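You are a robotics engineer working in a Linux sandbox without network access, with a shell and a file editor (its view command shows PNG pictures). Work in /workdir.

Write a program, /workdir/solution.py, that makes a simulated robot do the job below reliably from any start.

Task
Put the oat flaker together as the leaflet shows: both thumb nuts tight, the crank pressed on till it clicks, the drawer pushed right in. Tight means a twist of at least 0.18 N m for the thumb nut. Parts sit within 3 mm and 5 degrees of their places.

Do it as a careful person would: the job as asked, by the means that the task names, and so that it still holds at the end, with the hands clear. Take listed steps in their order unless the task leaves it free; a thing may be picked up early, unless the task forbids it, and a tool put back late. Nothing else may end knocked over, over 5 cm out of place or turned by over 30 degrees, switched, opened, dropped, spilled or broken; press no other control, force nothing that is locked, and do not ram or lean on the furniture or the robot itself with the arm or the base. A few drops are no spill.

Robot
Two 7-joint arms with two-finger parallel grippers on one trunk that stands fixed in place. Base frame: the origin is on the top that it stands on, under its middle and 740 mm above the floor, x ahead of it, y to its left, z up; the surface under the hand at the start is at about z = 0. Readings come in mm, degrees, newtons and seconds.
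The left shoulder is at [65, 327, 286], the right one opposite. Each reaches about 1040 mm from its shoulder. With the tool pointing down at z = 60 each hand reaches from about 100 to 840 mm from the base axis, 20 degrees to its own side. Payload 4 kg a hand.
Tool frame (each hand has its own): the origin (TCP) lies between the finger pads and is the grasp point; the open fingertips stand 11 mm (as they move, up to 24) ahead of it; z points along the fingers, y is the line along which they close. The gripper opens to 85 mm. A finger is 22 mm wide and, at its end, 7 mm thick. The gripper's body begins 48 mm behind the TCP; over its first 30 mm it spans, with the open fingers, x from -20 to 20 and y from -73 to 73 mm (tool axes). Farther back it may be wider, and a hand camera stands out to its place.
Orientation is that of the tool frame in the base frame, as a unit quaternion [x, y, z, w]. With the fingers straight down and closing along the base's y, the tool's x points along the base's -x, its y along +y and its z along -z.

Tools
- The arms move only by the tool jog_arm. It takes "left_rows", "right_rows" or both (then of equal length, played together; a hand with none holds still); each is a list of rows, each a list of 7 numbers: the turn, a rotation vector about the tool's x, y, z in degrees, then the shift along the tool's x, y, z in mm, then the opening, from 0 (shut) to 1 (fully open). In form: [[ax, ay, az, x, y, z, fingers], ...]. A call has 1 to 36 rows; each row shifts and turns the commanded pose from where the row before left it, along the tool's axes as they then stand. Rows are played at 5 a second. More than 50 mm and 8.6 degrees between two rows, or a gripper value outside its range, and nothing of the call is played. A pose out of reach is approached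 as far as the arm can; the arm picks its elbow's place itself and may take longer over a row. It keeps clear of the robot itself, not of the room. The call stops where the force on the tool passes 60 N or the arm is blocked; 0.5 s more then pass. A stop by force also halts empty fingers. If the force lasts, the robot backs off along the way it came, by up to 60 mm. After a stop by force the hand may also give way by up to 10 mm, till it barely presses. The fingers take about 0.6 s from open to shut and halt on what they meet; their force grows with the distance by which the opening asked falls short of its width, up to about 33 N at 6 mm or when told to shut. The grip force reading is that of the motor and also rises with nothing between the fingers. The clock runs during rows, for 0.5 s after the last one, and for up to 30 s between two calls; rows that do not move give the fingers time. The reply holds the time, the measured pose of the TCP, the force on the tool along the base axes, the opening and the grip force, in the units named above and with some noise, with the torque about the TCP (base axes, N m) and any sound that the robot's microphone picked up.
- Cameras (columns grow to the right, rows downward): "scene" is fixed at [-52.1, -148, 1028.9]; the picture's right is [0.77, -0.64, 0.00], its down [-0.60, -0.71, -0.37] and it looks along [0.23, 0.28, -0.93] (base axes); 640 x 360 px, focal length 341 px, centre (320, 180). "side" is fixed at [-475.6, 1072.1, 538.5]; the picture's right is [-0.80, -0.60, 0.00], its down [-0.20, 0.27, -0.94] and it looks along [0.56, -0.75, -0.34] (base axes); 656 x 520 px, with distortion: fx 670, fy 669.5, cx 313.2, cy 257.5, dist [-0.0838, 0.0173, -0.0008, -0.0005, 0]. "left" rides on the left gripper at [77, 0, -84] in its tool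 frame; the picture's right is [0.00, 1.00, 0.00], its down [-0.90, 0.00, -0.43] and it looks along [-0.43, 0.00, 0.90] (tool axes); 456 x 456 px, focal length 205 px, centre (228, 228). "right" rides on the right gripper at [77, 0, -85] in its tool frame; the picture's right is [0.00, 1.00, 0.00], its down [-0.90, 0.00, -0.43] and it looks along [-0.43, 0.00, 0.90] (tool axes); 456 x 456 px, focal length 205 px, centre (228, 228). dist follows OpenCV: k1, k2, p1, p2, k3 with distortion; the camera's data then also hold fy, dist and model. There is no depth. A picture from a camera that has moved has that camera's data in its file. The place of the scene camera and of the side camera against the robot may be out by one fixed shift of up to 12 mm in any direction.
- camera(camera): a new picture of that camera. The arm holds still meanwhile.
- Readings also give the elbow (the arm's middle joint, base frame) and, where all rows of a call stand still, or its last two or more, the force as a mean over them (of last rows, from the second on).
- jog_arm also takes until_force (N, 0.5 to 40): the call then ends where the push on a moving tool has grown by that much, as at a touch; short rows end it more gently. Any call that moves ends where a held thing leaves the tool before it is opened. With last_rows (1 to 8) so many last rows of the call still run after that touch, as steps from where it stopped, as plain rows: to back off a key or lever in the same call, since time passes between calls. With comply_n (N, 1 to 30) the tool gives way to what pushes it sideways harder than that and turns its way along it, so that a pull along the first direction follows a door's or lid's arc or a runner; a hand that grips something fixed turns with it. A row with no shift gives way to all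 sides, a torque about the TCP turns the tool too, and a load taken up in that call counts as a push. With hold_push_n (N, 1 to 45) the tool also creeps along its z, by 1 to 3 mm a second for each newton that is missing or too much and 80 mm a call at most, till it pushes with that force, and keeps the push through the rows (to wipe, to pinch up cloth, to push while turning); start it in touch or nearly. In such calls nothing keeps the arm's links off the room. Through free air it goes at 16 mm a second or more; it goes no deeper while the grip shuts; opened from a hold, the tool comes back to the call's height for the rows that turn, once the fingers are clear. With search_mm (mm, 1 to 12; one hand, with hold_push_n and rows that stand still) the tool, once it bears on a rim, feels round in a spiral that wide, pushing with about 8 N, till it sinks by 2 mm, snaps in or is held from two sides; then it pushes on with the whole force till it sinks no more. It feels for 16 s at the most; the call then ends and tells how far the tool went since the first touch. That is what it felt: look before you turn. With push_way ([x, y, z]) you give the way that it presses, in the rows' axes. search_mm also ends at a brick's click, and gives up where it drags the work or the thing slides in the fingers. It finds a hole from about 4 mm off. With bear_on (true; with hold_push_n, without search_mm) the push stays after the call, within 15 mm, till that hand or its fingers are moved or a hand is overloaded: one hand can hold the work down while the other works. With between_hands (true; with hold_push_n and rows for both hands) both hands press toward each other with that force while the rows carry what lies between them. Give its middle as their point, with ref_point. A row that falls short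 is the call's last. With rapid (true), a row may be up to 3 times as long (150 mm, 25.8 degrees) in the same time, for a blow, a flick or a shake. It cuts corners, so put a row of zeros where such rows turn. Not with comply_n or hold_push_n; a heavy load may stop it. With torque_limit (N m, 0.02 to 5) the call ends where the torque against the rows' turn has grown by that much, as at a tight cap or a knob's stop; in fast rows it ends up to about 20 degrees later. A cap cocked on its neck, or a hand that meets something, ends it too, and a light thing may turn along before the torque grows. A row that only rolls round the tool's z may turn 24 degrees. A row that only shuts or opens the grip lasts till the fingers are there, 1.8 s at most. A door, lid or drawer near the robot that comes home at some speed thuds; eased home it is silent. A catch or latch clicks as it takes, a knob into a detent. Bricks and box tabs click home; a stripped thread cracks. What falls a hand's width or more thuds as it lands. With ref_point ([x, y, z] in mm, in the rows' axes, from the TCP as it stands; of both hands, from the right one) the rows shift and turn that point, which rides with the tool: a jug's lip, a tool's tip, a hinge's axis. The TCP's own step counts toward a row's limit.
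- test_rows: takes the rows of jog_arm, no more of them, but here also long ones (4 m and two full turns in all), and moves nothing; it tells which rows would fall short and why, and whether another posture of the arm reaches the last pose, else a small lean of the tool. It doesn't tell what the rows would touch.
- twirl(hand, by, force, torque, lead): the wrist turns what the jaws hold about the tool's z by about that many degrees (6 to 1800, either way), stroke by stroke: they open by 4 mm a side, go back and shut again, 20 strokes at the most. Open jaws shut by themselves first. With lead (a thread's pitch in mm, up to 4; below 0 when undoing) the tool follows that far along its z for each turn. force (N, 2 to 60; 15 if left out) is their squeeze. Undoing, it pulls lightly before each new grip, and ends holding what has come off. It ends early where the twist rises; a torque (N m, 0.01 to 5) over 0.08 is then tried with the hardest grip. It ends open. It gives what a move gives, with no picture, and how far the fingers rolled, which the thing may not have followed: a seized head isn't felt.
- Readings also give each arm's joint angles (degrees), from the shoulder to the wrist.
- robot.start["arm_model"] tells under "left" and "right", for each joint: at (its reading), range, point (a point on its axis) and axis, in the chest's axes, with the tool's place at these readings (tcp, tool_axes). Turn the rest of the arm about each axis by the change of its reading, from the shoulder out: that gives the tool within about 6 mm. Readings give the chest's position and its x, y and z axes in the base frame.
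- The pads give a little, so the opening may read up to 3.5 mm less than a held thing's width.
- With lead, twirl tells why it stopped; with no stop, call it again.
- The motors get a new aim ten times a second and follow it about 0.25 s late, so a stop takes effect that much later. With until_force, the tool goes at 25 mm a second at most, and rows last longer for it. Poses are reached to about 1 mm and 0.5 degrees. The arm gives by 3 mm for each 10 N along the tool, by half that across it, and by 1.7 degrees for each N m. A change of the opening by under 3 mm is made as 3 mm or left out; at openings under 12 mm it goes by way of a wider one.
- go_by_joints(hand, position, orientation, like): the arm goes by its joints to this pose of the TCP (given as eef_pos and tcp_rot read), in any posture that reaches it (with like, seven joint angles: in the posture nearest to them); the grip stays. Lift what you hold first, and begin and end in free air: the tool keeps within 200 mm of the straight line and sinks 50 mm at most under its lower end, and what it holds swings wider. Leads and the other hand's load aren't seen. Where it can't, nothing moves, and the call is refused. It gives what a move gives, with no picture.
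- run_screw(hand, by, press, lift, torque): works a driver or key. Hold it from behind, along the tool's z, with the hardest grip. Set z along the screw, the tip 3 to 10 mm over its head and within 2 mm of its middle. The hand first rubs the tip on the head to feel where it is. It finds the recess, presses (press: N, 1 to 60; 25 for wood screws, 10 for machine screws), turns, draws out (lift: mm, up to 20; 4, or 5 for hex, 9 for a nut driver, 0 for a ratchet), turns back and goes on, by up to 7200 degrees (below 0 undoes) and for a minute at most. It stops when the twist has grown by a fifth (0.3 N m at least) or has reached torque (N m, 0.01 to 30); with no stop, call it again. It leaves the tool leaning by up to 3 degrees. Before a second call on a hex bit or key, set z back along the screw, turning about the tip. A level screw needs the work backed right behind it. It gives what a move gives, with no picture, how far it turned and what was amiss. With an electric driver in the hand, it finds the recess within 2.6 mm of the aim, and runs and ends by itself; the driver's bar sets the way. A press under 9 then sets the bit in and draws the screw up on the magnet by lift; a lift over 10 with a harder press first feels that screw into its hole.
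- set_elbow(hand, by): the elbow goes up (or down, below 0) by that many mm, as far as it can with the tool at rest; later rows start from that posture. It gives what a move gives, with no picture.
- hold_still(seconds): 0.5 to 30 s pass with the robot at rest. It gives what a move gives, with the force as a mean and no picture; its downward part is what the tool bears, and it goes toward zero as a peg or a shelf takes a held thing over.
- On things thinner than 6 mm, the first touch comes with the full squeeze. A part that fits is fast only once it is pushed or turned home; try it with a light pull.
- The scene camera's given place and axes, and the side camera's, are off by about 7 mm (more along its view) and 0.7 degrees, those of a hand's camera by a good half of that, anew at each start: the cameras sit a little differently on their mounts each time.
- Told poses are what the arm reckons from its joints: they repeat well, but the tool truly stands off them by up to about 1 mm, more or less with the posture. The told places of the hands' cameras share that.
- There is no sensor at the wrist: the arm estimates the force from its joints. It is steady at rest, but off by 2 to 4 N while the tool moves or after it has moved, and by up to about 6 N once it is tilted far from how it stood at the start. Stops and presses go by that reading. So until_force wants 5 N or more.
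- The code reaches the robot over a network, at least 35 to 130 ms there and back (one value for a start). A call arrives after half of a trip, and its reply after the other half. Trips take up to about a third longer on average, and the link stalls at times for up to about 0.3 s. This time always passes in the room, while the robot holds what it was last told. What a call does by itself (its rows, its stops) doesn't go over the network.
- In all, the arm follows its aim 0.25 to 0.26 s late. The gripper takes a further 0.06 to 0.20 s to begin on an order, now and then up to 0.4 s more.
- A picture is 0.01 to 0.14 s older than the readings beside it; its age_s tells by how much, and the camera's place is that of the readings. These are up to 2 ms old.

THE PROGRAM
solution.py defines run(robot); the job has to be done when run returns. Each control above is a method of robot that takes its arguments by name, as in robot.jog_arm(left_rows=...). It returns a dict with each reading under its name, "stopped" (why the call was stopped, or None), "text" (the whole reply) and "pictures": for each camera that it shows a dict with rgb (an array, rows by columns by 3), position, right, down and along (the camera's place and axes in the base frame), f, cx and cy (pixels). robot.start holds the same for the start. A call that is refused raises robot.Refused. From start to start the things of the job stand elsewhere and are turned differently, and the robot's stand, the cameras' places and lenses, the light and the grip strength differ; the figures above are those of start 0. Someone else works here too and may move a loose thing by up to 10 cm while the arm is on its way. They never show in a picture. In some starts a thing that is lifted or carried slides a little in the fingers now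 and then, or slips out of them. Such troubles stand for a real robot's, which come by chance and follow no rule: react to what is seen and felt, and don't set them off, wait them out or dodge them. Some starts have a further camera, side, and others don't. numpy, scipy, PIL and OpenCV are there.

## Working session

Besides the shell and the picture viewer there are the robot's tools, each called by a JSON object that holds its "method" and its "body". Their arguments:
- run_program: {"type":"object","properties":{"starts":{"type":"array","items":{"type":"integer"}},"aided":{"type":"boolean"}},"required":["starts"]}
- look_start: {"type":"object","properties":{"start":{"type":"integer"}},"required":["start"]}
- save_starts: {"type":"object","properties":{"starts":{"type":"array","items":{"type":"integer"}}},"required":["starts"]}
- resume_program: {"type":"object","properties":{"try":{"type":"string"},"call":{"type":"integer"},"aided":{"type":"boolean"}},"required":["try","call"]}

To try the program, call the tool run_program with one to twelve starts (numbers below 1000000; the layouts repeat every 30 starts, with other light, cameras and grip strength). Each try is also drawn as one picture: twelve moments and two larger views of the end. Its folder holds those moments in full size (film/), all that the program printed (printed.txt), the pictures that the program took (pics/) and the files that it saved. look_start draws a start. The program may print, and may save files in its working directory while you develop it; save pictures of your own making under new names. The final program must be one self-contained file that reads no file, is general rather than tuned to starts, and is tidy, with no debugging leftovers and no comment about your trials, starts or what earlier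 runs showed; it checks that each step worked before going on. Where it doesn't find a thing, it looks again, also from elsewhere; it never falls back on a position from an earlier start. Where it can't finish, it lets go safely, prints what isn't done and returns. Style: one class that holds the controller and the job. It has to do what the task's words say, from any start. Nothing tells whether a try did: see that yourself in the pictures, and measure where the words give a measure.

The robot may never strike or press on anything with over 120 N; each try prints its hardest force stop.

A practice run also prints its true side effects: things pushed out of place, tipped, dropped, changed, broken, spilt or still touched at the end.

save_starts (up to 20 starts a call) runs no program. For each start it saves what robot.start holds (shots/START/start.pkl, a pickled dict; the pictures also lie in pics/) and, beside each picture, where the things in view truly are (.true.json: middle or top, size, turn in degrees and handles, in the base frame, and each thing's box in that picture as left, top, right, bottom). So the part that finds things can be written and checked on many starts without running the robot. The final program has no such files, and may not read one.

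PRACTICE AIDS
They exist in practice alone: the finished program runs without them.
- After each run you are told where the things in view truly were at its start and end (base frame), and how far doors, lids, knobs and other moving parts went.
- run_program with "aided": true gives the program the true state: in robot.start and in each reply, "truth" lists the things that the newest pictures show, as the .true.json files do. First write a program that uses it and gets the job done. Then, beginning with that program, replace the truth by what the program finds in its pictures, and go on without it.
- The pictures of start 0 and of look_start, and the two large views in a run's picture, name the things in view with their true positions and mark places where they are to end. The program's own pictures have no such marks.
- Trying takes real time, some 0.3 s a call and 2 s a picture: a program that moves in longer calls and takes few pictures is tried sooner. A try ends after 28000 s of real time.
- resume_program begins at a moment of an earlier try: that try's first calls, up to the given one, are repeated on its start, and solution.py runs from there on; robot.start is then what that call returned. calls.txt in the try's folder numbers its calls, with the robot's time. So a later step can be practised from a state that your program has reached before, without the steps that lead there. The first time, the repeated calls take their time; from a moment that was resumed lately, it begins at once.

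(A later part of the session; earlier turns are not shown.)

```bash
cd /workdir && cat src/a_geo.py src/b_parts.py
```

```text
"""Puts the oat flaker together: rollers, bearing blocks, cover, nuts, hopper, crank, drawer.

Lengths are in mm and angles in degrees.  A pose is a 4 x 4 matrix in the base frame.
"""
import itertools
from types import SimpleNamespace as Rec

import cv2
import numpy as np
from numpy.linalg import inv
from scipy.spatial import ConvexHull
from scipy.spatial.transform import Rotation

X, Y, Z = np.eye(3)


# ---------------------------------------------------------------- poses

def unit(v):
    return v / (np.linalg.norm(v, axis=-1, keepdims=True) + 1e-12)


def turn(axis, angle):
    return cv2.Rodrigues(np.radians(angle) * np.asarray(axis, float))[0]


def pose(p=(0, 0, 0), R=None):
    T = np.eye(4)
    T[:3, 3] = p
    if R is not None:
        T[:3, :3] = R
    return T


def spin(axis, angle):
    return pose(R=turn(axis, angle))


def place(T, points):
    return np.asarray(points, float) @ T[:3, :3].T + T[:3, 3]


def shifted(T, by):
    return pose(T[:3, 3] + by, T[:3, :3])


def rotvec(R):
    return Rotation.from_matrix(R).as_rotvec(degrees=True)


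def gap(A, B):
    """Shift and turn (base axes) that take pose A to pose B."""
    return np.r_[B[:3, 3] - A[:3, 3], rotvec(B[:3, :3] @ A[:3, :3].T)]


def nudged(T, step):
    return pose(T[:3, 3] + step[:3], turn(step[3:6], 1) @ T[:3, :3])


def apart(A, B):
    step = gap(A, B)
    return np.linalg.norm(step[:3]), np.linalg.norm(step[3:])


def between(A, B, step, twist):
    """Poses on the straight way from A to B, at most so many mm and degrees apart."""
    move = gap(A, B)
    count = int(max(np.linalg.norm(move[:3]) / step, np.linalg.norm(move[3:]) / twist)) + 1
    return [nudged(A, move * (i + 1) / count) for i in range(count)]


def sweep(A, B, swing):
    """Poses from A to B, both included, turning about the upright the way round nearest to swing."""
    whole = B[:3, :3] @ A[:3, :3].T
    yaw = np.degrees(np.arctan2(whole[1, 0] - whole[0, 1], whole[0, 0] + whole[1, 1]))
    yaw += 360 * round((swing - yaw) / 360)
    move = gap(A, pose(B[:3, 3], turn(Z, -yaw) @ B[:3, :3]))
    count = int(max(np.linalg.norm(move[:3]) / 24, (abs(yaw) + np.linalg.norm(move[3:])) / 8)) + 1
    return [nudged(nudged(A, move * t), np.r_[0, 0, 0, 0, 0, yaw * t]) for t in np.linspace(0, 1, count + 1)]


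def raised(T, height):
    return shifted(T, (height - T[2, 3]) * Z)


def heading(v):
    return np.degrees(np.arctan2(v[1], v[0]))


def angle_between(a, b):
    return np.degrees(np.arccos(np.clip(unit(a) @ unit(b), -1, 1)))


# ---------------------------------------------------------------- shapes

def box(xs, ys, zs):
    return np.array(list(itertools.product(xs, ys, zs)), float)


def prism(xs, outline_yz):
    return np.array([(x, y, z) for x in xs for y, z in outline_yz], float)


def circle(centre, axis, radius, count):
    """Points and tangents of a circle."""
    a = unit(np.cross(axis, (0.0, 1.0, 0.001)))
    b = np.cross(axis, a)
    t = np.linspace(0, 2 * np.pi, count, endpoint=False)[:, None]
    return centre + radius * (np.cos(t) * a + np.sin(t) * b), np.cos(t) * b - np.sin(t) * a


def faces(corners):
    planes = ConvexHull(corners).equations
    return planes[np.sort(np.unique(planes.round(2) + 0.0, axis=0, return_index=True)[1])]


def convex_set(solids):
    planes = [faces(s) for s in solids]
    return Rec(planes=np.vstack(planes).astype(np.float32),
               first=np.cumsum([0] + [len(p) for p in planes[:-1]]))


def clearance(body, points):
    """About how far each point lies outside a set of convex solids; below 0 is inside."""
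    side = points.astype(np.float32) @ body.planes[:, :3].T + body.planes[:, 3]
    return np.maximum.reduceat(side, body.first, axis=-1).min(-1)


def hidden(body, points, eye, shrink=0.05):
    """Which points a set of convex solids hides from the eye."""
    normals, offsets = body.planes[:, :3].T, body.planes[:, 3] + np.float32(shrink)
    near = points.astype(np.float32) @ normals + offsets
    fall = near - (eye.astype(np.float32) @ normals + offsets)
    t = near / np.where(abs(fall) < 1e-6, np.float32(1e-6), fall)
    enter = np.maximum.reduceat(np.where(fall > -1e-6, t, 0), body.first, axis=1)
    leave = np.minimum.reduceat(np.where(fall > -1e-6, 1, t), body.first, axis=1)
    return (np.maximum(enter, 0) < np.minimum(leave, 1)).any(1)


def shape(solids=(), turned=(), holes=(), unseen=(), step=2.5):
    """A part made of convex solids and turned bodies (origin, axis, [(along, radius), ...]).

    holes are rims (centre, axis, radius); unseen solids hide things but give no edges.
    """
    points, tangents, cones = [], [], []
    for corners in solids:
        planes = faces(corners)
        on = abs(corners @ planes[:, :3].T + planes[:, 3]) < 0.02
        for i, j in itertools.combinations(range(len(corners)), 2):
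            if (on[i] & on[j]).sum() >= 2:
                run = corners[j] - corners[i]
                count = int(np.linalg.norm(run) / step + 0.63) or 1
                points.append(corners[i] + (np.arange(count)[:, None] + 0.5) / count * run)
                tangents.append(np.tile(unit(run), (count, 1)))
    drums, bends = [], []
    rims = list(holes)
    for origin, axis, profile in turned:
        slopes = unit(np.diff([(profile[0][0], 0), *profile, (profile[-1][0], 0)], axis=0))
        for (s, r), before, after in zip(profile, slopes, slopes[1:]):
            centre = np.add(origin, s * axis)
            if before @ after < 0.62:
                rims.append((centre, axis, r))
            else:
                p, t = circle(centre, axis, r, int(6.3 * r / step))
                bends.append((p, t, *(along * unit(p - centre) - out * axis for along, out in (before, after))))
        for (s0, r0), (s1, r1) in zip(profile, profile[1:]):
            if abs(s1 - s0) > 0.2:
                ends = np.add(origin, s0 * axis), np.add(origin, s1 * axis)
                cones.append((ends[0], ends[1], r0, r1))
                drums.append(np.vstack([circle(ends[0], axis, r0, 16)[0],
                                        circle(ends[1], axis, r1, 16)[0]]))
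    body = convex_set([*solids, *drums, *unseen])
    if points:
        p, t = np.vstack(points), np.vstack(tangents)
        a = unit(np.cross(t, (0.31, 0.53, 0.79)))
        w = np.linspace(0, 2 * np.pi, 24, endpoint=False)[:, None, None]
        around = p + 0.3 * (np.cos(w) * a + np.sin(w) * np.cross(t, a))
        filled = (clearance(body, around) < 0).sum(0)
        crease = (abs(filled - 12) > 1) & (filled < 23)
        points, tangents = [p[crease]], [t[crease]]
    for centre, axis, radius in rims:
        p, t = circle(np.asarray(centre, float), axis, radius, max(14, int(6.3 * radius / step)))
        points.append(p)
        tangents.append(t)
    return Rec(body=body, points=np.vstack(points), tangents=np.vstack(tangents), cones=cones, bends=bends,
               corners=np.vstack([*solids, *drums, *unseen]), step=step)


def outline(form, eye):
    """The points and tangents of the edges and contours seen from the eye (part's frame)."""
    points, tangents = [form.points], [form.tangents]
    for p, t, one_side, other_side in form.bends:
        contour = ((eye - p) * one_side).sum(1) * ((eye - p) * other_side).sum(1) < 0
        points.append(p[contour])
        tangents.append(t[contour])
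    for a, b, r0, r1 in form.cones:
        length = np.linalg.norm(b - a)
        axis = (b - a) / length
        along = (eye - a) @ axis
        out = eye - a - along * axis
        cosine = (r0 + (r1 - r0) * along / length) / (np.linalg.norm(out) + 1e-9)
        count = int(length / form.step + 0.13)
        if abs(cosine) < 0.97 and count:
            for side in (-1, 1):
                way = cosine * unit(out) + side * np.sqrt(1 - cosine ** 2) * np.cross(axis, unit(out))
                run = b + r1 * way - a - r0 * way
                points.append(a + r0 * way + (np.arange(count)[:, None] + 0.5) / count * run)
                tangents.append(np.tile(unit(run), (count, 1)))
    points, tangents = np.vstack(points), np.vstack(tangents)
    seen = ~hidden(form.body, points, eye)
    return points[seen], tangents[seen]


# ---------------------------------------------------------------- the things of the job
# The flaker's own frame stands on the table midway between the studs: x points to the crank's
# side, y to the back.  Each part is modelled the way round that it is fitted.

CHEEK_TOP, AXLE_HEIGHT, SLOT_Y, STUD_X, STUD_TOP, BASE_TOP = 122.0, 100.0, 18.5, 42.0, 155.0, 14.0
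BOARD_TOP, HUB_LENGTH = 8.0, 21.25
CRANK_END = [(58.8, 3.5), (58.8, 7), (61.7, 7), (61.7, 3.5), (77.2, 3.5)]
KNOB = ((0, -47.5, 27.5), -Y, [(0, 3.5), (10, 3.5), (10, 8.8), (19.7, 8.8)])


def frame_shape():
    front = [(-45, 14), (-22.7, 14), (-22.7, 118.7), (-24.7, 122), (-37, 122), (-45, 114)]
    back = [(51, 14), (22.7, 14), (22.7, 118.7), (24.7, 122), (39, 122), (51, 110)]
    closed = [(51, 14), (51, 110), (39, 122)]
    solids = [prism((-57, -51), closed + [(-37, 122), (-45, 114), (-45, 14)]),
              prism((51, 57), closed + [(-14.3, 122), (-14.3, 14)]),
              box((-33, 33), (45, 51), (14, 74))]
    for inner, outer, through in ((-33, -51, -51), (33, 51, 57)):
        solids += [prism((inner, through), front), prism((inner, outer), back),
                   box((inner, outer), (-14.3, 14.3), (14, 122)),
                   box((inner, through), (-22.7, -14.3), (14, 96.3)),
                   box((inner, outer), (14.3, 22.7), (14, 96.3))]
    studs = [((x, 0, 0), Z, [(CHEEK_TOP, 4), (STUD_TOP, 4)]) for x in (-STUD_X, STUD_X)]
    return shape(solids, studs, unseen=[box((-75, 75), (-100, 60), (0, BASE_TOP))])


def roller_shape(right_end):
    profile = [(-49.3, 3.5), (-30.5, 3.5), (-30.5, 18), (30.5, 18), (30.5, 3.5)] + right_end
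    return shape(turned=[((0, 0, 0), X, profile)], step=2)


def drawer_shape():
    solids = [box((-31, 31), (-47.5, 47.5), (0, 4))]
    for s in (-1, 1):
        solids += [box((26 * s, 31 * s), (-47.5, 47.5), (0, 46)), box((-31, 31), (42.5 * s, 47.5 * s), (0, 46))]
    return shape(solids, [KNOB])


def board_shape():
    solids = [box((-110, 110), (-100, 100), (0, BOARD_TOP - 0.6))]
    for s in (-1, 1):
        solids += [box((104 * s, 110 * s), (-100, 100), (0, BOARD_TOP)), box((-110, 110), (94 * s, 100 * s), (0, BOARD_TOP))]
    return shape(solids, step=8)


SHAPES = {
    "leaflet": shape([prism((-210, 210), [(-96, 0), (-95, 0), (48, 264), (47, 264)])], step=10,
                     unseen=[prism((-190, 190), [(-82, 24), (-60, 24), (56, 236), (34, 236)]),
                             prism((-208, 208), [(-94, 0), (-40, 0), (-40, 98)]),
                             prism((-30, 30), [(-82, 0), (96, 0), (34, 236)])]),
    "rough frame": shape([box((-75, 75), (-100, 60), (0, BASE_TOP - 1)), box((-33, 33), (45, 51), (BASE_TOP, 74))]
                         + [prism((33 * s, 57 * s), [(-45, 14), (-45, 114), (-37, 122), (39, 122), (51, 110), (51, 14)])
                            for s in (-1, 1)], step=5),
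    "board": board_shape(),
    "frame": frame_shape(),
    "short roller": roller_shape([(49.3, 3.5)]),
    "long roller": roller_shape(CRANK_END),
    "block": shape([box((-9, 9), (-34, 34), (0, 12)), box((-7, 7), (14.7, 22.3), (-17.5, 0)),
                    box((-7, 7), (-22.3, -14.7), (-17.5, 0))],
                   holes=[((0, 0, z), Z, 4.4) for z in (0, 12)], step=1.7),
    "cover": shape([box((-57, 57), (-26, 26), (0, 6))],
                   holes=[((x, 0, z), Z, r) for x, r in ((-STUD_X, 4.4), (0, 13.2), (STUD_X, 4.4)) for z in (0, 6)],
                   step=2),
    "nut": shape(turned=[((0, 0, 0), Z, [(0, 8), (5.2, 8), (5.2, 13.6), (16.8, 13.4)])],
                 holes=[((0, 0, z), Z, 3.9) for z in (0, 16.8)], step=1.2),
    "hopper": shape(turned=[((0, 0, 0), Z, [(0, 12), (7.4, 12), (7.4, 18.9), (11.4, 18.9), (11.4, 16.2),
                                            (47.5, 28.6), (77.7, 29.05)])],
                    holes=[((0, 0, 77.7), Z, 27.05)], step=2),
    "crank": shape([box((17.25, HUB_LENGTH), (-6.1, 6.1), (-65.7, 0))],
                   [((0, 0, 0), X, [(0, 10.85), (HUB_LENGTH, 10.85)]),
                    ((0, 0, -60), X, [(21.6, 7), (28.3, 10.95), (60, 10.95), (64.65, 7)])],
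                   holes=[((0, 0, 0), X, 4.3)], step=1.5),
    "drawer": drawer_shape(),
}

# The small details that tell a part from its look-alikes, or one of its ends from the other.
MARKS = {
    "long roller": shape(turned=[((0, 0, 0), X, CRANK_END)], step=1.5),
    "nut": shape(turned=[((0, 0, 0), Z, [(16.5, 3.9), (16.8, 3.9)])], step=1.2),
    "drawer": shape(turned=[KNOB], step=1.5),
}


def rest(axis=X, angle=0, period=360, rank=0):
    """A way to lie on a level top.  It looks the same after period degrees about the upright,
    and rank tells how often the part has to be turned over before it can be fitted."""
    return Rec(pose=spin(axis, angle), period=period, rank=rank)


RESTS = {
    "leaflet": [rest()], "board": [rest(period=180)], "rough frame": [rest()],
    "short roller": [rest(period=180)], "long roller": [rest()], "cover": [rest(period=180)],
    "block": [rest(period=180), rest(X, 12), rest(Y, 90, rank=1), rest(X, 90, rank=1), rest(Y, 180, 180, rank=2)],
    "nut": [rest(period=1), rest(X, 90, rank=1), rest(X, 180, 1, rank=2)],
    "hopper": [rest(period=1), rest(X, 76, rank=1), rest(X, 90, rank=1), rest(X, 180, 1, rank=2)],
    "crank": [rest(X, 90), rest(X, -90)],
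    "drawer": [rest(), rest(X, -90, rank=1), rest(Y, 90, rank=2), rest(Y, -90, rank=2)],
}


def corners(kind, T):
    return place(T, SHAPES[kind].corners)


def middle(kind, T):
    return place(T, (SHAPES[kind].corners.min(0) + SHAPES[kind].corners.max(0)) / 2)


def radius(kind):
    return np.linalg.norm(SHAPES[kind].corners - middle(kind, np.eye(4)), axis=1).max()


def resting(kind, lie, spot, yaw):
    """The pose of a part that lies in a given way with its middle over a spot on a level top."""
    T = spin(Z, yaw) @ lie.pose
    return shifted(T, spot - np.r_[middle(kind, T)[:2], corners(kind, T)[:, 2].min()])


# ---------------------------------------------------------------- the robot's own shape

HANDS = ("left", "right")
FULL_OPENING = 85.3


def fingertip(opening):
    """How far the fingertips stand ahead of the TCP."""
    return np.sqrt(57.15 ** 2 - (min(opening, 85.0) / 2 - 5) ** 2) - 32.5


def gripper_solids(opening):
    """Pads, knuckles and links of both fingers, then palm, body, wrist and camera (tool frame)."""
    half, tip = opening / 2, fingertip(opening)
    solids = []
    for s in (-1, 1):
        for width, corners in (
                (11, [(half, tip), (half + 7, tip), (half + 9.5, tip - 20), (half + 12, tip - 38), (half, tip - 38)]),
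                (14, [(half + 1, tip - 38), (half + 16, tip - 34), (half + 31, tip - 48), (half + 1, tip - 52)]),
                (20, [(half + 2, tip - 46), (half + 31, tip - 46), (half / 2.5 + 56, -70), (8, -84), (5, -70)])):
            solids.append(prism((-width, width), [(s * y, z) for y, z in corners]))
    return solids + [box((-20, 20), (-38, 38), (-80, -48)), box((-38, 38), (-42, 42), (-145, -72)),
                     box((-48, 75), (-48, 48), (-200, -145)), box((38, 100), (-24, 24), (-118, -74))]


def skin(solids, spacing):
    """Points all over the solids' edges and face diagonals."""
    points = []
    for corners in solids:
        for a, b in itertools.combinations(corners, 2):
            points.append(np.linspace(a, b, int(np.linalg.norm(b - a) / spacing) + 2))
    points = np.vstack(points)
    return points[np.unique((points / (0.5 * spacing)).round(), axis=0, return_index=True)[1]]


UPPER_ARM, FOREARM, WRIST_TO_TCP = 420.8, 314.3, 309.5
SWIVELS = np.radians(np.arange(-75, 76, 7.5))
TRUNK = [((0, 0, 0), (0, 0, 150), 55), ((-30, 0, 170), (-330, 0, 950), 35)]


def zyz(R):
    """Both sets of z-y-z angles of each of several rotations."""
    first = np.arctan2(R[:, 1, 2], R[:, 0, 2])
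    bend = np.arccos(np.clip(R[:, 2, 2], -1, 1))
    last = np.arctan2(R[:, 2, 1], -R[:, 2, 0])
    both = np.stack([np.c_[first, bend, last], np.c_[first + np.pi, -bend, last + np.pi]])
    return (np.degrees(both) + 180) % 360 - 180


def postures(arm, T):
    """Joint angles and elbow places that reach a tool pose, and the wrist's place."""
    wrist = T[:3, 3] - WRIST_TO_TCP * T[:3, 2]
    span = np.linalg.norm(wrist - arm.shoulder)
    if not 245 < span < UPPER_ARM + FOREARM - 12:
        return np.zeros((0, 7)), np.zeros((0, 3)), wrist
    line = (wrist - arm.shoulder) / span
    aside = unit(np.cross(Z, line))
    along = (span ** 2 + UPPER_ARM ** 2 - FOREARM ** 2) / (2 * span)
    out = np.cos(SWIVELS)[:, None] * np.cross(line, aside) + np.sin(SWIVELS)[:, None] * aside
    elbows = arm.shoulder + along * line + np.sqrt(UPPER_ARM ** 2 - along ** 2) * out
    upper, lower = unit(elbows - arm.shoulder), unit(wrist - elbows)
    hinge = unit(np.cross(upper, lower))
    shoulder = zyz(np.stack([np.cross(hinge, upper), hinge, upper], axis=2))
    hand = zyz(np.stack([np.cross(hinge, lower), hinge, lower], axis=1) @ (T[:3, :3] * (-1, -1, 1)))
    bend = np.full((len(SWIVELS), 1), angle_between(upper[0], lower[0]))
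    joints = np.vstack([np.hstack([s, bend, h]) for s in shoulder for h in hand])
    return joints * arm.signs, np.tile(elbows, (4, 1)), wrist


def line_distance(points, a, b):
    a, run = np.asarray(a, float), np.subtract(b, a)
    t = np.clip((points - a) @ run / (run @ run), 0, 1)
    return np.linalg.norm(points - a - t[..., None] * run, axis=-1)


# ---------------------------------------------------------------- ways to hold the parts

ROLLERS = ("short roller", "long roller")
LEANS = (0, -10, 10, -20, 20, -30, 30, -36, 36, -45, 45, -54, 54, -60, 60)


def pinches(kind, T):
    """Where a part can be pinched: (middle, closing axis, width, depth for the fingertips, cost)."""
    def round_about(axis, middle, width, depth, cost=0.0, rolls=(0, -12, 12, -24, 24)):
        up = T[2, :3]
        if abs(axis @ up) > 0.8:
            first = unit(np.cross(axis, (0.0, 1.0, 0.001)))
            return [(middle, turn(axis, a) @ first, width, depth, cost) for a in range(0, 180, 15)]
        return [(middle, turn(axis, a) @ unit(np.cross(axis, up)), width, depth, cost + (a / 20) ** 2) for a in rolls]

    if kind in ROLLERS:
        return round_about(X, (0, 0, 0), 36, 8 if kind == "short roller" else 5)
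    if kind == "block":
        return [((0, 0, 6), X, 18, 5, 0), ((0, 0, 6), Y, 68, 4.5, 1.5), ((0, 0, 6), Z, 12, 7, 1.5)]
    if kind == "cover":
        return [((0, 0, 3), Y, 52, 8, 0), ((0, 0, 3), Y, 52, 1.8, 2)]
    if kind == "nut":
        return round_about(Z, (0, 0, 11), 28, 6, rolls=(0,))
    if kind == "hopper":
        return round_about(Z, (0, 0, 63), 58, 12, rolls=(0,))
    if kind == "crank":
        return [((19.25, 0, -25.5), X, 4, 7.5, 0)]
    return [((0, -30, 32), X, 62, 10, 0)]


def grasps(kind, T):
    """Tool poses that take a part lying at T, at various leans."""
    for middle, closing, width, depth, cost in pinches(kind, T):
        closing = T[:3, :3] @ closing
        if abs(closing[2]) > 0.45:
            continue
        down = unit(closing * closing[2] - Z)
        for y, lean in itertools.product((closing, -closing), LEANS):
            ahead = np.cross(y, down) * (1 if lean >= 0 else -1)
            c, s = np.cos(np.radians(lean)), np.sin(np.radians(abs(lean)))
            z = c * down + s * ahead
            tips = place(T, middle) + depth * down + 11 * ((c - c * c + s * s) * ahead - s * down)
            tool = pose(tips - fingertip(width) * z, np.c_[np.cross(y, z), y, z])
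            hub_out_of_sight = kind == "crank" and tool[:3, 0] @ T[:3, 2] < 0
            yield Rec(tool=tool, width=width, lean=lean, opening=None,
                      cost=cost + (lean / (24 if lean < 0 else 16)) ** 2 + 8 * hub_out_of_sight)


# ---------------------------------------------------------------- where the parts go

def seat(name, kind, at, depth, way=-Z, short=0.0, room=0.8, feel=0.0, hands=HANDS):
    """A part's place in the frame, which it enters along way over so many mm.

    short: how far before its place it is let go; room: the least that the hand needs there;
    feel: how widely to feel for the hole if it does not go in; hands: those that may fit it.
    """
    return Rec(name=name, kind=kind, pose=pose(at), depth=depth, way=way, short=short, room=room, feel=feel,
               hands=hands)


SEATS = [
    seat("short roller", "short roller", (0, SLOT_Y, AXLE_HEIGHT), 26),
    seat("long roller", "long roller", (0, -SLOT_Y, AXLE_HEIGHT), 26, short=16),
    seat("left block", "block", (-STUD_X, 0, CHEEK_TOP), 33, feel=2),
    seat("right block", "block", (STUD_X, 0, CHEEK_TOP), 33, feel=2),
    seat("cover", "cover", (0, 0, 134), 21, feel=2),
    seat("left nut", "nut", (-STUD_X, 0, 140), 16, short=7.5, feel=2),
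    seat("right nut", "nut", (STUD_X, 0, 140), 16, short=7.5, feel=2),
    seat("hopper", "hopper", (0, 0, 132.6), 7.4, feel=3),
    seat("crank", "crank", (62, -SLOT_Y, AXLE_HEIGHT), 17, way=-X, room=4.5, feel=3, hands=("right",)),
    seat("drawer", "drawer", (0, -2.5, BASE_TOP), 90, way=Y, short=52),
]


def variants(kind):
    """The turns of a part on its seat that are just as good, each with a cost."""
    if kind == "short roller":
        return [(spin(X, a) @ spin(Z, b), 0) for a in range(0, 360, 12) for b in (0, 180)]
    if kind == "long roller":
        return [(spin(X, a), 0) for a in range(0, 360, 12)]
    if kind == "block":
        return [(spin(Z, b), 0) for b in (0, 180)]
    if kind == "cover":
        return [(flip @ spin(Z, b), 0) for b in (0, 180) for flip in (np.eye(4), shifted(spin(X, 180), 6 * Z))]
    if kind in ("nut", "hopper"):
        return [(spin(Z, b), 0) for b in range(0, 360, 30)]
    if kind == "crank":
        return [(spin(X, a), -3.5) for a in range(-160, 161, 5)]
    return [(pose(2 * Z), 0)]
```

```bash
cd /workdir && cat src/c_vis.py src/d_find.py
```

```text
# ---------------------------------------------------------------- fitting shapes to pictures

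def make_view(picture, mount=np.eye(4)):
    """A picture with its camera's pose, corrected by what is known of the camera's mount."""
    axes = np.array([picture["right"], picture["down"], picture["along"]]).T
    told = pose(picture["position"], Rotation.from_matrix(axes).as_matrix())
    image = np.ascontiguousarray(picture["rgb"], np.uint8)
    free = np.zeros(image.shape[:2], bool)
    free[3:-3, 3:-3] = True
    return Rec(image=image, told=told, pose=told @ mount, f=picture["f"], free=free, field=None,
               centre=np.array([picture["cx"], picture["cy"]]) - 0.5)


def project(view, points):
    """Pixel places and depths of base-frame points."""
    local = (points - view.pose[:3, 3]) @ view.pose[:3, :3]
    depth = np.maximum(local[..., 2], 1.0)
    return local[..., :2] / depth[..., None] * view.f + view.centre, depth


def sample(image, uv):
    uv = uv.astype(np.float32)
    return cv2.remap(image, uv[..., 0], uv[..., 1], cv2.INTER_LINEAR, borderMode=cv2.BORDER_REPLICATE).astype(np.float32)


def is_open(view, uv):
    """Which pixel places show the room rather than the gripper or nothing."""
    height, width = view.free.shape
    u = np.clip(uv[..., 0] + 0.5, 0, width - 1).astype(int)
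    v = np.clip(uv[..., 1] + 0.5, 0, height - 1).astype(int)
    return view.free[v, u]


def edges_in_view(form, T, view, others=()):
    """A part's visible edge points with their pixel places and the normals in the picture."""
    eye = view.pose[:3, 3]
    points, tangents = outline(form, place(inv(T), eye))
    points, tangents = place(T, points), tangents @ T[:3, :3].T
    uv, depth = project(view, points)
    run = project(view, points + tangents)[0] - uv
    keep = is_open(view, uv) & (depth > 25) & (np.linalg.norm(run, axis=1) > 0.25 * view.f / depth)
    for other, where, shrink in others:
        back = inv(where)
        keep[keep] = ~hidden(other.body, place(back, points[keep]), place(back, eye), shrink)
    return points[keep], uv[keep], unit(run[keep]) @ ((0, 1), (-1, 0))


def find_edges(view, uv, normals, reach):
    """How far along each normal the likeliest picture edge lies, and its strength (0 to 1)."""
    steps = np.arange(-np.ceil(2 * reach) - 3, np.ceil(2 * reach) + 3.5) / 2
    line = uv[:, None] + steps[:, None] * normals[:, None]
    side = 1.1 * normals[:, None, ::-1] * (1, -1)
    left, middle, right = (sample(view.image, line + k * side) for k in (-1, 0, 1))
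    mean = (left + middle + right) / 3
    across = np.linalg.norm(mean[:, 2:] - mean[:, :-2], axis=2)
    along = np.linalg.norm(right - left, axis=2)[:, 1:-1] / 2.2
    before, peak, after = across[:, :-2], across[:, 1:-1], across[:, 2:]
    strength = (peak - along[:, 1:-1] - 2) / (mean[:, 2:-2].mean(2) + 25)
    strength = np.where((peak >= before) & (peak > after), np.maximum(strength, 0), 0)
    strength = strength / (strength + 0.12)
    offset = steps[2:-2] + 0.25 * (before - after) / np.minimum(before - 2 * peak + after, -1e-6)
    best = np.arange(len(uv)), np.argmax(strength * np.exp(-0.7 * (steps[2:-2] / reach) ** 2), 1)
    return np.where(strength[best] > 0, offset[best], reach), strength[best]


def edge_terms(form, T, view, reach, others=()):
    """Edge offsets (px), strengths, and how a shift and turn of the part would change them."""
    points, uv, normals = edges_in_view(form, T, view, others)
    if len(points) < 3:
        return np.zeros(0), np.zeros(0), np.zeros((0, 6))
    offset, strength = find_edges(view, uv, normals, reach)
    depth = project(view, points)[1]
    slope = np.c_[normals * view.f, -((uv - view.centre) * normals).sum(1)] / depth[:, None]
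    slope = slope @ view.pose[:3, :3].T
    return offset, strength, np.c_[slope, np.radians(np.cross(points - T[:3, 3], slope))]


def weights(offset, strength, reach):
    return strength / (1 + (offset / (0.3 * reach)) ** 2) ** 1.5


def fit(form, T, views, spread, reaches=(4, 3, 2, 1.5, 1.2), others=(), axes=np.eye(3)):
    """Refines a pose on the pictures' edges.

    spread tells how far the pose may be off along and about the given axes.  Returns the pose
    and the share of the part's edges that the pictures bear out.
    """
    frame = np.kron(np.eye(2), axes)
    prior = frame @ np.diag(np.asarray(spread, float) ** -2) @ frame.T
    start = T
    for reach in reaches:
        terms = [edge_terms(form, T, view, reach, others) for view in views]
        offset, strength, slopes = (np.concatenate(t) for t in zip(*terms))
        if len(offset) < 12:
            return Rec(pose=start, score=0.0, count=len(offset))
        step = np.zeros(6)
        for _ in range(4):
            w = weights(offset - slopes @ step, strength, reach) / (0.4 * reach) ** 2
            step = np.linalg.solve(slopes.T * w @ slopes + prior,
                                   slopes.T * w @ offset + prior @ gap(T, start))
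        T = nudged(T, step)
    near = np.exp(-((offset - slopes @ step) / 0.8) ** 2)
    return Rec(pose=T, score=float(np.mean(near * np.minimum(strength / 0.45, 1))), count=len(offset))


def edge_field(image):
    """Each pixel's edge as a vector at twice its angle, of a length between 0 and 1."""
    gx, gy = (cv2.Sobel(image, cv2.CV_32F, *d, ksize=3) / 8 for d in ((1, 0), (0, 1)))
    field = np.dstack([(gx * gx - gy * gy).sum(2), 2 * (gx * gy).sum(2)])
    floor = 0.06 * (cv2.blur(image.mean(2, np.float32), (5, 5)) + 25)
    return field / (np.linalg.norm(field, axis=2) + floor ** 2)[..., None]


def match(form, T, views, steps, others=()):
    """How well the pictures' edges fit the part after each of many small steps from T."""
    turns = Rotation.from_rotvec(steps[:, 3:], degrees=True).as_matrix()
    total, count = np.zeros(len(steps)), 0
    for view in views:
        points, _, normals = edges_in_view(form, T, view, others)
        every = len(points) // 160 + 1
        points, normals = points[::every], normals[::every]
        if len(points) < 5:
            continue
        if view.field is None:
            view.field = cv2.GaussianBlur(edge_field(view.image), (0, 0), 1.0) * view.free[..., None]
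        moved = (points - T[:3, 3]) @ turns.transpose(0, 2, 1) + (T[:3, 3] + steps[:, :3])[:, None]
        doubled = np.c_[normals[:, 0] ** 2 - normals[:, 1] ** 2, 2 * normals.prod(1)]
        total += (sample(view.field, project(view, moved)[0]) * doubled).sum((1, 2))
        count += len(points)
    return total / max(count, 1)


def grid(*ranges):
    return np.array(list(itertools.product(*ranges)), float)


def peaks(steps, scores, count, spacing):
    """The best of the steps that lie at least so far apart."""
    scores, found = scores.copy(), []
    while len(found) < count and scores.max() > -np.inf:
        found.append(steps[np.argmax(scores)])
        scores[np.linalg.norm(steps - found[-1], axis=1) < spacing] = -np.inf
    return found


def refine(form, T, views, spread, others=(), slack=6.0):
    """Like fit, for a standing part that may be off by slack (mm and degrees)."""
    shifts = np.linspace(-slack, slack, 2 * int(slack / 1.5) + 1)
    steps = grid(shifts, shifts, [0], [0], [0], np.linspace(-slack, slack, 2 * int(slack / 3) + 1))
    scores = match(form, T, views, steps, others)
    fits = [fit(form, nudged(T, step), views, spread, (3, 2, 1.5, 1.2, 1), others)
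            for step in peaks(steps, scores, 2, 4)]
    return max(fits, key=lambda f: f.score)


def fit_in_hand(form, T, view, others, pivot):
    """Like fit, for a part that may have slid between the pads, and turned there by up to pivot degrees."""
    axes = view.tool[:3, :3]
    slips = grid(np.arange(-8, 8.1), [0], np.arange(-6, 12.1), [0], np.arange(-pivot, pivot + 1, 2), [0])
    steps = slips @ np.kron(np.eye(2), axes.T)
    steps[:, :3] += np.radians(np.cross(steps[:, 3:], T[:3, 3] - view.tool[:3, 3]))
    scores = match(form, T, [view], steps, others)
    spread = (1.5, 0.5, 1.5, 0.6, pivot / 10, 0.6)
    fits = [fit(form, nudged(T, step), [view], spread, (2.5, 2, 1.5, 1.2, 1.2, 1), others, axes)
            for step in [np.zeros(6)] + peaks(steps, scores, 7, 3)]
    return max(fits, key=lambda f: f.score - np.dot(apart(T, f.pose), (0.006, 0.005)))


def fit_mount(form, T, views):
    """The pose of a standing part and the offset of the camera that took the views, found together."""
    loose = [refine(form, T, [view], (6, 6, 6, 0.5, 0.5, 3), slack=15) for view in views]
    poses = [seen.pose for seen in loose]
    state = np.zeros(12)
    prior = np.array([30, 30, 0.7, 0.15, 0.15, 10, 6, 6, 8, 0.5, 0.5, 0.5]) ** -2.0
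    play = np.diag(np.array([0.3, 0.3, 0.3, 0.06, 0.06, 0.06]) ** 2)
    for reach in (2, 1.5, 1.2, 1.2, 1):
        normal, right = np.diag(prior), -prior * state
        for i, view in enumerate(views):
            poses[i] = fit(form, poses[i], [view], (2, 2, 2, 1, 1, 1), (reach,)).pose
            offset, strength, slopes = edge_terms(form, poses[i], view, reach)
            information = slopes.T * weights(offset, strength, reach) @ slopes / 4 + 1e-6 * np.eye(6)
            trust = np.linalg.inv(np.linalg.inv(information) + play)

            def miss(s):
                camera = view.told @ nudged(np.eye(4), s[6:])
                return gap(nudged(T, s[:6]), camera @ inv(view.pose) @ poses[i])

            error = miss(state)
            slope = np.array([miss(state + 0.01 * d) - error for d in np.eye(12)]).T / 0.01
            if reach < 2:
                trust = trust / (1 + error @ trust @ error / 12)
            normal += slope.T @ trust @ slope
            right -= slope.T @ trust @ error
        state += np.linalg.solve(normal, right)
    T, mount = nudged(T, state[:6]), nudged(np.eye(4), state[6:])
    for view in views:
        view.pose = view.told @ mount
    return T, mount, fit(form, T, views, [0.01] * 6, (1.2,)).score


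# ---------------------------------------------------------------- finding things

def make_chart(views, low, high, cell):
    """A top-down chart of the room between two corners (x, y); its levels are drawn as needed."""
    size = tuple(int(n) for n in (np.subtract(high, low) / cell)[::-1])
    return Rec(views=views, low=np.array(low, float), cell=cell, size=size, levels={},
               images=[cv2.GaussianBlur(view.image, (0, 0), 0.2 * cell) for view in views])


def chart_level(chart, level):
    """The edges so many cells over the table, as far as the pictures agree on them; rows run along x."""
    if level not in chart.levels:
        to_room = np.array([[0, chart.cell, chart.low[0]], [chart.cell, 0, chart.low[1]], [0, 0, level * chart.cell], [0, 0, 1]])
        columns, rows = np.arange(chart.size[0], dtype=np.float32), np.arange(chart.size[1], dtype=np.float32)[:, None]
        total, count = np.zeros((*chart.size[::-1], 2), np.float32), np.float32(0.3)
        for view, image in zip(chart.views, chart.images):
            lens = np.array([[view.f, 0, view.centre[0]], [0, view.f, view.centre[1]], [0, 0, 1]])
            H = lens @ (inv(view.pose) @ to_room)[:3]
            shown = cv2.warpPerspective(view.free.astype(np.uint8), H, chart.size, flags=cv2.WARP_INVERSE_MAP)
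            depth = np.float32(H[2, 0]) * columns + np.float32(H[2, 1]) * rows + np.float32(H[2, 2])
            weight = (cv2.erode(shown, None) & (depth > 60)) * (400 / np.maximum(depth, 250)) ** 2
            if weight.any():
                flat = cv2.warpPerspective(image, H, chart.size, flags=cv2.WARP_INVERSE_MAP | cv2.INTER_LINEAR)
                total += edge_field(flat) * weight[..., None]
                count = count + weight
        field = cv2.GaussianBlur(total / (count + 0 * columns + 0 * rows)[..., None], (0, 0), 0.7)
        chart.levels[level] = cv2.split(field)
    return chart.levels[level]


def sightings(kind, lie, chart, floor, count):
    """The likeliest poses (score, pose) of a part that lies in a given way on a top at height floor."""
    T = resting(kind, lie, np.array([0, 0, floor]), 0)
    points, tangents = outline(SHAPES[kind], place(inv(T), (1, 1, 3000)))
    points, tangents = place(T, points), tangents @ T[:3, :3].T
    level = np.flatnonzero(abs(tangents[:, 2]) < 0.85)
    level = level[np.linspace(0, len(level) - 1, min(len(level), 70)).astype(int)]
    points, doubled = points[level], 2 * np.radians([heading(t[[1, 0]]) + 90 for t in tangents[level]])
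    lengthwise = np.cos(doubled) > 0
    reach = int(np.linalg.norm(points[:, :2], axis=1).max() / chart.cell) + 2
    levels = (points[:, 2] / chart.cell).round().astype(int)
    planes = {k: [np.pad(plane, reach) for plane in chart_level(chart, k)] for k in set(levels)}
    width, height = chart.size
    best, best_yaw = np.zeros((height, width), np.float32), np.zeros((height, width), np.float32)
    for yaw in np.arange(0, lie.period, min(15, 130 / reach)):
        cells = (place(spin(Z, yaw), points)[:, :2] / chart.cell).round().astype(int) + reach
        sums = np.zeros((2, height, width), np.float32)
        for (i, j), k, angle, group in zip(cells, levels, doubled - 2 * np.radians(yaw), lengthwise):
            for plane, share in zip(planes[k], (np.cos(angle), np.sin(angle))):
                cv2.scaleAdd(plane[i:i + height, j:j + width], share, sums[int(group)], sums[int(group)])
        shares = np.maximum(sums, 0) / np.maximum([(~lengthwise).sum(), lengthwise.sum()], 1).astype(np.float32)[:, None, None]
        score = shares[0] + shares[1] if min(lengthwise.sum(), (~lengthwise).sum()) < 4 else 2 * np.sqrt(shares[0] * shares[1])
        best_yaw[score > best] = yaw
        best = np.maximum(best, score)
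    found = []
    for _ in range(count):
        i, j = np.unravel_index(np.argmax(best), best.shape)
        spot = np.r_[chart.low + chart.cell * np.array([i, j]), floor]
        found.append((float(best[i, j]), resting(kind, lie, spot, best_yaw[i, j])))
        cv2.circle(best, (int(j), int(i)), min(reach // 2 + 2, int(20 / chart.cell) + 1), 0, -1)
    return found


def nearest_views(views, point, count=5):
    """The closest of the views that show a point."""
    showing = [view for view in views if project(view, point)[1] > 60 and is_open(view, project(view, point)[0])]
    return sorted(showing, key=lambda view: np.linalg.norm(view.pose[:3, 3] - point))[:count]


def overlap(a, b):
    """Whether two things would take up the same room."""
    if np.linalg.norm(middle(a.kind, a.pose) - middle(b.kind, b.pose)) > radius(a.kind) + radius(b.kind):
        return False
    for one, other in ((a, b), (b, a)):
        centre = middle(one.kind, np.eye(4))
        inner = np.vstack([centre + k * (SHAPES[one.kind].points - centre) for k in (0.6, 0.9)])
        inner = inner[clearance(SHAPES[one.kind].body, inner) < 0]
        if (clearance(SHAPES[other.kind].body, place(inv(other.pose) @ one.pose, inner)) < -1).mean() > 0.1:
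            return True
    return False


def screens(things, T):
    """The things that may hide something at T, as fit() takes them."""
    return [(SHAPES[t.kind], t.pose, 0.3) for t in things if np.linalg.norm((t.pose - T)[:2, 3]) < 190]


def rated(kind, seen, views, others):
    """A fit with its score weighed by how much of the thing is in sight, and by its telling detail.

    Large things are sought before the cameras' mounts are known, so each picture gets some play.
    """
    seen.kind = kind
    if radius(kind) > 100:
        singly = [fit(SHAPES[kind], seen.pose, [view], (3, 3, 3, 0.2, 0.2, 0.4), (3, 2, 1.2, 1), others) for view in views]
        seen.score = sum(f.score * f.count for f in singly) / max(sum(f.count for f in singly), 1)
    screened = max(sum(len(edges_in_view(SHAPES[kind], seen.pose, view)[0]) for view in views) - seen.count, 0)
    seen.score -= max(seen.score - 0.3, 0) * (screened / (screened + seen.count + 1)) ** 2
    seen.score *= min(seen.count / max(60, 1.5 * radius(kind)), 1)
    if kind in MARKS:
        mark = fit(MARKS[kind], seen.pose, views, [0.2] * 6, (1.5, 1), [(SHAPES[kind], seen.pose, 0.6), *others])
        if mark.count >= 12:
            seen.score = 0.7 * seen.score + 0.3 * min(mark.score, seen.score + 0.1)
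    return seen


def examine(kind, T, views, others, slack):
    """Refines and rates a pose at which a thing may be lying."""
    return rated(kind, refine(SHAPES[kind], T, views, (4, 4, 0.7, 0.4, 0.4, 3), others, slack), views, others)


def examine_tipped(seen, views, others):
    """The same sighting, or a clearly better one in which the part is propped up on something."""
    centre = middle(seen.kind, seen.pose)
    tips = [pose(centre) @ spin(axis, 9) @ pose(-centre) @ seen.pose for axis in (0 * X, X, -X, Y, -Y)]
    fits = [fit(SHAPES[seen.kind], T, views, (4, 4, 4, 7, 7, 4), (4, 3, 2, 1.5, 1.2, 1), others) for T in tips]
    best = rated(seen.kind, max(fits, key=lambda f: f.score), views, others)
    best.score -= 0.06
    return best if best.score > seen.score else seen


def search(kind, chart, floors, things, guesses=()):
    """The sightings of a kind of thing that leave room for the known things, best first."""
    count = max(30 // (len(RESTS[kind]) * len(floors)), 6)
    found = [s for lie in RESTS[kind] for floor in floors for s in sightings(kind, lie, chart, floor, count)]
    poses = [T for _, T in sorted(found, key=lambda s: -s[0])]

    def free(T):
        return not any(overlap(Rec(kind=kind, pose=T), thing) for thing in things)

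    def setting(T):
        return nearest_views(chart.views, middle(kind, T)), screens(things, T)

    poses = list(itertools.islice(filter(free, poses), 24))
    if kind in ("long roller", "drawer"):
        poses += [T @ spin(Z, 180) for T in poses[:6]]
    seen = [examine(kind, T, *setting(T), 1.5 * chart.cell) for T in [*guesses, *poses] if len(setting(T)[0]) > 1]
    seen.sort(key=lambda s: -s.score)
    if radius(kind) < 100:
        seen[:4] = [examine_tipped(s, *setting(s.pose)) for s in seen[:4]]
    return sorted((s for s in seen if free(s.pose)), key=lambda s: -s.score)
```

```bash
cd /workdir && cat src/f_job.py
```

```text
# ---------------------------------------------------------------- the controller and the job

class Trouble(Exception):
    """A step did not work out."""


POINTING_DOWN = np.diag([-1.0, 1.0, -1.0])
CAMERA_PLACE, CAMERA_LEAN = (77, 0, -84), 25.5
SURVEY = [(220, 270, 480, 0, 60), (220, 400, 400, 20, 25), (480, 100, 400, 90, 25), (400, 300, 400, 150, 25),
          (220, 130, 400, 190, 25), (340, 440, 400, 270, 25)]
REACH_LOW, REACH_HIGH = (-60, -600), (740, 660)
BOARDS = ("one board", "other board")
KINDS = {seat.name: seat.kind for seat in SEATS} | dict.fromkeys(BOARDS, "board")
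SEARCH_ORDER = (*BOARDS, "drawer", "hopper", "cover", "long roller", "short roller", "crank",
                "left block", "right block", "left nut", "right nut")
FLOORS = {"board": (0,), "cover": (0, 8, 18), "short roller": (0, 9), "long roller": (0, 9)}
FRAME_FLOORS = (BASE_TOP, 82, 106, 118, 122, 134, 140)
PITCH, NUT_TORQUE = 1.25, 0.3
TOLERANCE = 2.5
JOINT_ROOM = np.array([168, 120, 168, 143, 168, 112, 168])


class FlakerAssembly:
    def __init__(self, robot):
        self.robot = robot
        self.reading = robot.start
        self.things = {}
        self.arms = {hand: self.make_arm(hand) for hand in HANDS}
        self.skins = {}
        self.fitted = []
        self.usual_scores = {}
        self.failed_grasps = []
        self.setbacks = 0
        self.clicked = False
        self.hand = "left"

    def make_arm(self, hand):
        model = self.robot.start["arm_model"][hand]
        sign = np.sign(model["axis"][0][2])
        chest = np.array(self.robot.start["chest position"])
        return Rec(hand=hand, side=1 if hand == "left" else -1, shoulder=chest + model["point"][0] * (X + Y),
                   signs=np.array([sign, 1, -sign, 1, -sign, 1, -sign]), aim=self.tool(hand),
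                   opening=FULL_OPENING, mount=np.eye(4), held=None, parked=False)

    # ------------------------------------------------------------ readings and plain moves

    def tool(self, hand):
        return pose(self.reading[hand + "_eef_pos"], Rotation.from_quat(self.reading[hand + "_tcp_rot"]).as_matrix())

    def joints(self, hand):
        return np.array(self.reading[hand + "_joint angles"])

    def width(self, hand):
        return self.reading[hand + "_grip_width"]

    def force(self, hand):
        return np.array(self.reading[hand + "_force"])

    def other(self, hand):
        return HANDS[hand == "left"]

    def call(self, control, **arguments):
        try:
            self.reading = getattr(self.robot, control)(**arguments)
        except self.robot.Refused as refusal:
            raise Trouble(str(refusal)) from refusal
        heard = [line for line in self.reading["text"].splitlines() if line.startswith("heard")]
        self.clicked |= any("snap" in line or "click" in line for line in heard)
        if heard: print("  sound", heard, self.reading.get("heard"))  # DEV
        return self.reading["stopped"]

    def rows(self, hand, path):
        """The rows that lead the commanded pose along a path."""
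        arm = self.arms[hand]
        steps = [inv(a) @ b for a, b in zip([arm.aim] + path, path)]
        fingers = float(np.clip(arm.opening / FULL_OPENING, 0, 1))
        return [[*rotvec(s[:3, :3]).tolist(), *s[:3, 3].tolist(), fingers] for s in steps]

    def follow(self, hand, path, **options):
        """Plays a path of poses; returns why it was stopped, if it was."""
        arm = self.arms[hand]
        arm.parked = False
        for first in range(0, len(path), 36):
            piece = path[first:first + 36]
            stopped = self.call("jog_arm", **{hand + "_rows": self.rows(hand, piece)}, **options)
            here = self.tool(hand)
            if stopped and "on the row's line" in stopped:
                passed = [T for a, b in zip([arm.aim] + piece, piece) for T in between(a, b, 0.25, 0.25)]
                arm.aim = min(passed, key=lambda T: sum(apart(T, here)))
            else:
                arm.aim = piece[-1]
            shift, twist = apart(arm.aim, here)
            if shift > 2.5 or twist > 1.5 or "hold_push_n" in options:
                arm.aim = here
            elif not options:
                arm.aim = nudged(arm.aim, 0.15 * gap(arm.aim, here))
            self.check_grip(hand)
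            if stopped and "left the tool" in stopped:
                return self.follow(hand, path[first + int(np.argmin([sum(apart(T, here)) for T in piece])):], **options)
            if stopped:
                return stopped
        return None

    def check_grip(self, hand):
        """Keeps track of a held part, and tells if it is gone."""
        arm = self.arms[hand]
        if arm.held:
            name = arm.held.name
            self.things[name].pose = self.tool(hand) @ arm.held.grip
            if "left the tool" in (self.reading["stopped"] or "") or self.width(hand) < 0.5 * arm.held.width:
                arm.held = None
                raise Trouble(f"the {name} slipped out of the fingers")

    def glide(self, hand, goal, step=30.0, **options):
        """Moves in a straight line."""
        return self.follow(hand, between(self.arms[hand].aim, goal, step, min(8.0, step)), **options)

    def set_fingers(self, hand, opening):
        self.arms[hand].opening = min(opening, FULL_OPENING)
        self.follow(hand, [self.arms[hand].aim] * 3)

    def reaches(self, hand, path):
        rows = self.rows(hand, path[::-1][::len(path) // 36 + 1][::-1])
        answer = self.robot.test_rows(**{hand + "_rows": rows})["text"]
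        if "fall short" in answer: print("  reach", hand, path[-1][:3, 3], path[-1][:3, 2], len(rows), answer)  # DEV
        return "fall short" not in answer

    # ------------------------------------------------------------ room to move

    def posture(self, hand, T):
        """The easiest joint angles for a tool pose and their cost, or None."""
        arm = self.arms[hand]
        joints, elbows, wrist = postures(arm, T)
        if not len(joints) or (abs(wrist[1]) > 620 and wrist[2] < 260):
            return None
        cost = (np.maximum(abs(joints) - (JOINT_ROOM - (40, 30, 40, 12, 40, 20, 40)), 0)
                / (25, 20, 25, 8, 25, 15, 25)) ** 2
        cost = cost.sum(1) + (np.tile(SWIVELS, 4) / 0.6) ** 2 + (joints[:, 2] / 110) ** 2 + (joints[:, 4] / 110) ** 2
        cost += (np.maximum(55 - joints[:, 3], 0) / 12) ** 2
        cost[(abs(joints) > JOINT_ROOM).any(1)] = np.inf
        t = np.linspace(0, 1, 6)[:, None, None]
        hand_points = np.vstack([np.linspace(wrist, T[:3, 3] - 50 * T[:3, 2], 6), place(T, (50, 0, -95))])
        links = np.concatenate([elbows + t * (wrist - elbows), np.repeat(hand_points[:, None], len(elbows), 1)])
        posts = TRUNK + [(a.shoulder * (X + Y), a.shoulder, 55) for a in self.arms.values()]
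        spare = np.min([line_distance(links, a, b).min(0) - width for a, b, width in posts], 0) - 57
        cost += np.where(spare > 0, (np.maximum(25 - spare, 0) / 12) ** 2, np.inf)
        best = np.argmin(cost)
        return Rec(joints=joints[best], cost=cost[best]) if np.isfinite(cost[best]) else None

    def hand_points(self, opening):
        key = int(round(opening))
        if key not in self.skins:
            solids = gripper_solids(key)
            wrist = np.vstack([circle(-z * Z, Z, 48, 12)[0] for z in range(200, 360, 20)])
            self.skins[key] = np.vstack([skin(solids[:6], 7), skin(solids[6:], 16), wrist])
        return self.skins[key]

    def room(self, points, ignore=(), extra=()):
        """The least distance of some points from the table and the known things."""
        points = points.reshape(-1, 3)
        least = points[:, 2].min()
        for thing in [t for name, t in self.things.items() if name not in ignore] + list(extra):
            form = SHAPES[thing.kind]
            local = place(inv(thing.pose), points)
            near = ((local > form.corners.min(0) - 25) & (local < form.corners.max(0) + 25)).all(1)
            if near.any():
                least = min(least, clearance(form.body, local[near]).min())
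        for arm in self.arms.values():
            least = min(least, line_distance(points, arm.shoulder * (X + Y), arm.shoulder).min() - 50)
        return min(least, 25.0)

    def hand_room(self, poses, opening, ignore=(), extra=()):
        points = self.hand_points(opening)
        return self.room(np.array([place(T, points) for T in poses]), ignore, extra)

    def rise_over_loose_things(self, points, ignore):
        """How far some points must rise to pass over the loose things, even ones that were shifted unseen."""
        rise = 40 - points[:, 2].min()
        for name in {seat.name for seat in SEATS} & set(self.things) - set(self.fitted) - set(ignore):
            corners = place(self.things[name].pose, SHAPES[self.things[name].kind].corners)
            near = np.linalg.norm((points - corners.mean(0))[:, :2], axis=1) < 130
            if near.any():
                rise = max(rise, corners[:, 2].max() + 10 - points[near, 2].min())
        return rise

    def route(self, hand, goal, swing):
        """A path to the goal that keeps as low over the things as is safe, or None."""
        arm = self.arms[hand]
        points, ignore = self.hand_points(self.width(hand)), ()
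        if arm.held:
            ignore = (arm.held.name,)
            points = np.vstack([points, place(arm.held.grip, SHAPES[self.things[arm.held.name].kind].points[::3])])
        ends = [(T, self.room(place(T, points), ignore)) for T in (arm.aim, goal)]
        line, heights = sweep(arm.aim, goal, swing), []
        for T in line:
            need = min(16, *(room - 1.5 + 0.3 * np.linalg.norm((T - end)[:2, 3]) for end, room in ends))
            lowest = min(arm.aim[2, 3], goal[2, 3]) if arm.held else T[2, 3]
            if len(line) > 3:
                lowest = max(lowest, T[2, 3] + self.rise_over_loose_things(place(T, points), ignore))
            clear = (h for h in np.arange(lowest, max(lowest + 60, 420), 12)
                     if self.room(place(raised(T, h), points), ignore) >= need and self.posture(hand, raised(T, h)))
            heights.append(next(clear, None))
            if heights[-1] is None:
                return None
        if any(h > T[2, 3] + 1 for h, T in zip(heights, line)) or arm.held:
            heights = np.r_[heights[0], heights, heights[-1]]
            heights = np.max([heights[:-2], heights[1:-1], heights[2:]], 0)
            heights[0], heights[-1] = max(heights[0], arm.aim[2, 3]), max(heights[-1], goal[2, 3])
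            heights = np.minimum(np.maximum.accumulate(heights), np.maximum.accumulate(heights[::-1])[::-1])
        stops = [arm.aim] + [raised(T, h) for T, h in zip(line, heights)] + [goal]
        return [T for a, b in zip(stops, stops[1:]) if sum(apart(a, b)) > 0.01 for T in between(a, b, 32, 8.3)] or [goal]

    def travel(self, hand, goal):
        """Brings the hand to a pose in free air."""
        arm = self.arms[hand]
        plan = self.posture(hand, goal)
        if plan is None:
            raise Trouble("a pose is out of reach")
        change = (plan.joints - self.joints(hand)) * arm.signs
        if arm.held or abs(change[[0, 2, 4]]).max() < 110:
            path = self.route(hand, goal, change[::2] @ (1, 1, -1, -1))
            if path and self.reaches(hand, path):
                self.arrive(hand, path)
                if arm.held or abs(plan.joints - self.joints(hand)).max() < 75:
                    return
        if arm.held: print("  gbj held", hand, self.joints(hand), plan.joints)  # DEV
        self.go_by_joints(hand, goal)

    def arrive(self, hand, path):
        stopped = self.follow(hand, path)
        if stopped:
            raise Trouble(stopped)
        shift, twist = apart(self.tool(hand), path[-1])
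        if shift > 6 or twist > 3:
            raise Trouble(f"the {hand} hand fell short of a pose")

    def go_by_joints(self, hand, goal):
        """Rises, changes the arm's posture high over the table, and comes down to the goal."""
        arm = self.arms[hand]
        if arm.aim[2, 3] < 330:
            self.glide(hand, shifted(arm.aim, (340 - arm.aim[2, 3]) * Z))
        reason = "no posture found"
        inward = unit((arm.shoulder - goal[:3, 3]) * (X + Y))
        for back, height in itertools.product((0, 100, 200, -100), (380, 330)):
            above = shifted(raised(goal, max(height, goal[2, 3])), back * inward)
            plan = self.posture(hand, above)
            if plan is None:
                continue
            try:
                stopped = self.call("go_by_joints", hand=hand, position=above[:3, 3].tolist(), like=plan.joints.tolist(),
                                    orientation=Rotation.from_matrix(above[:3, :3]).as_quat().tolist())
            except Trouble as refusal:
                reason = str(refusal)
                continue
            arm.parked = False
            arm.aim = self.tool(hand) if stopped else above
            self.check_grip(hand)
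            if stopped:
                raise Trouble(stopped)
            path = self.route(hand, goal, 0)
            if not (path and self.reaches(hand, path)):
                raise Trouble("the way down is out of reach")
            return self.arrive(hand, path)
        raise Trouble(reason)

    def park(self, hand):
        arm = self.arms[hand]
        if not arm.parked:
            self.travel(hand, pose((280, 580 * arm.side, 400), turn(Z, 110 * arm.side) @ POINTING_DOWN))
            arm.parked = True

    def use(self, hand):
        """Makes a hand the working one and gets the other out of its way."""
        self.hand = hand
        self.park(self.other(hand))
        return self.arms[hand]

    def open_wide(self, hand):
        if self.arms[hand].opening < FULL_OPENING and not self.arms[hand].held:
            self.set_fingers(hand, FULL_OPENING)
```

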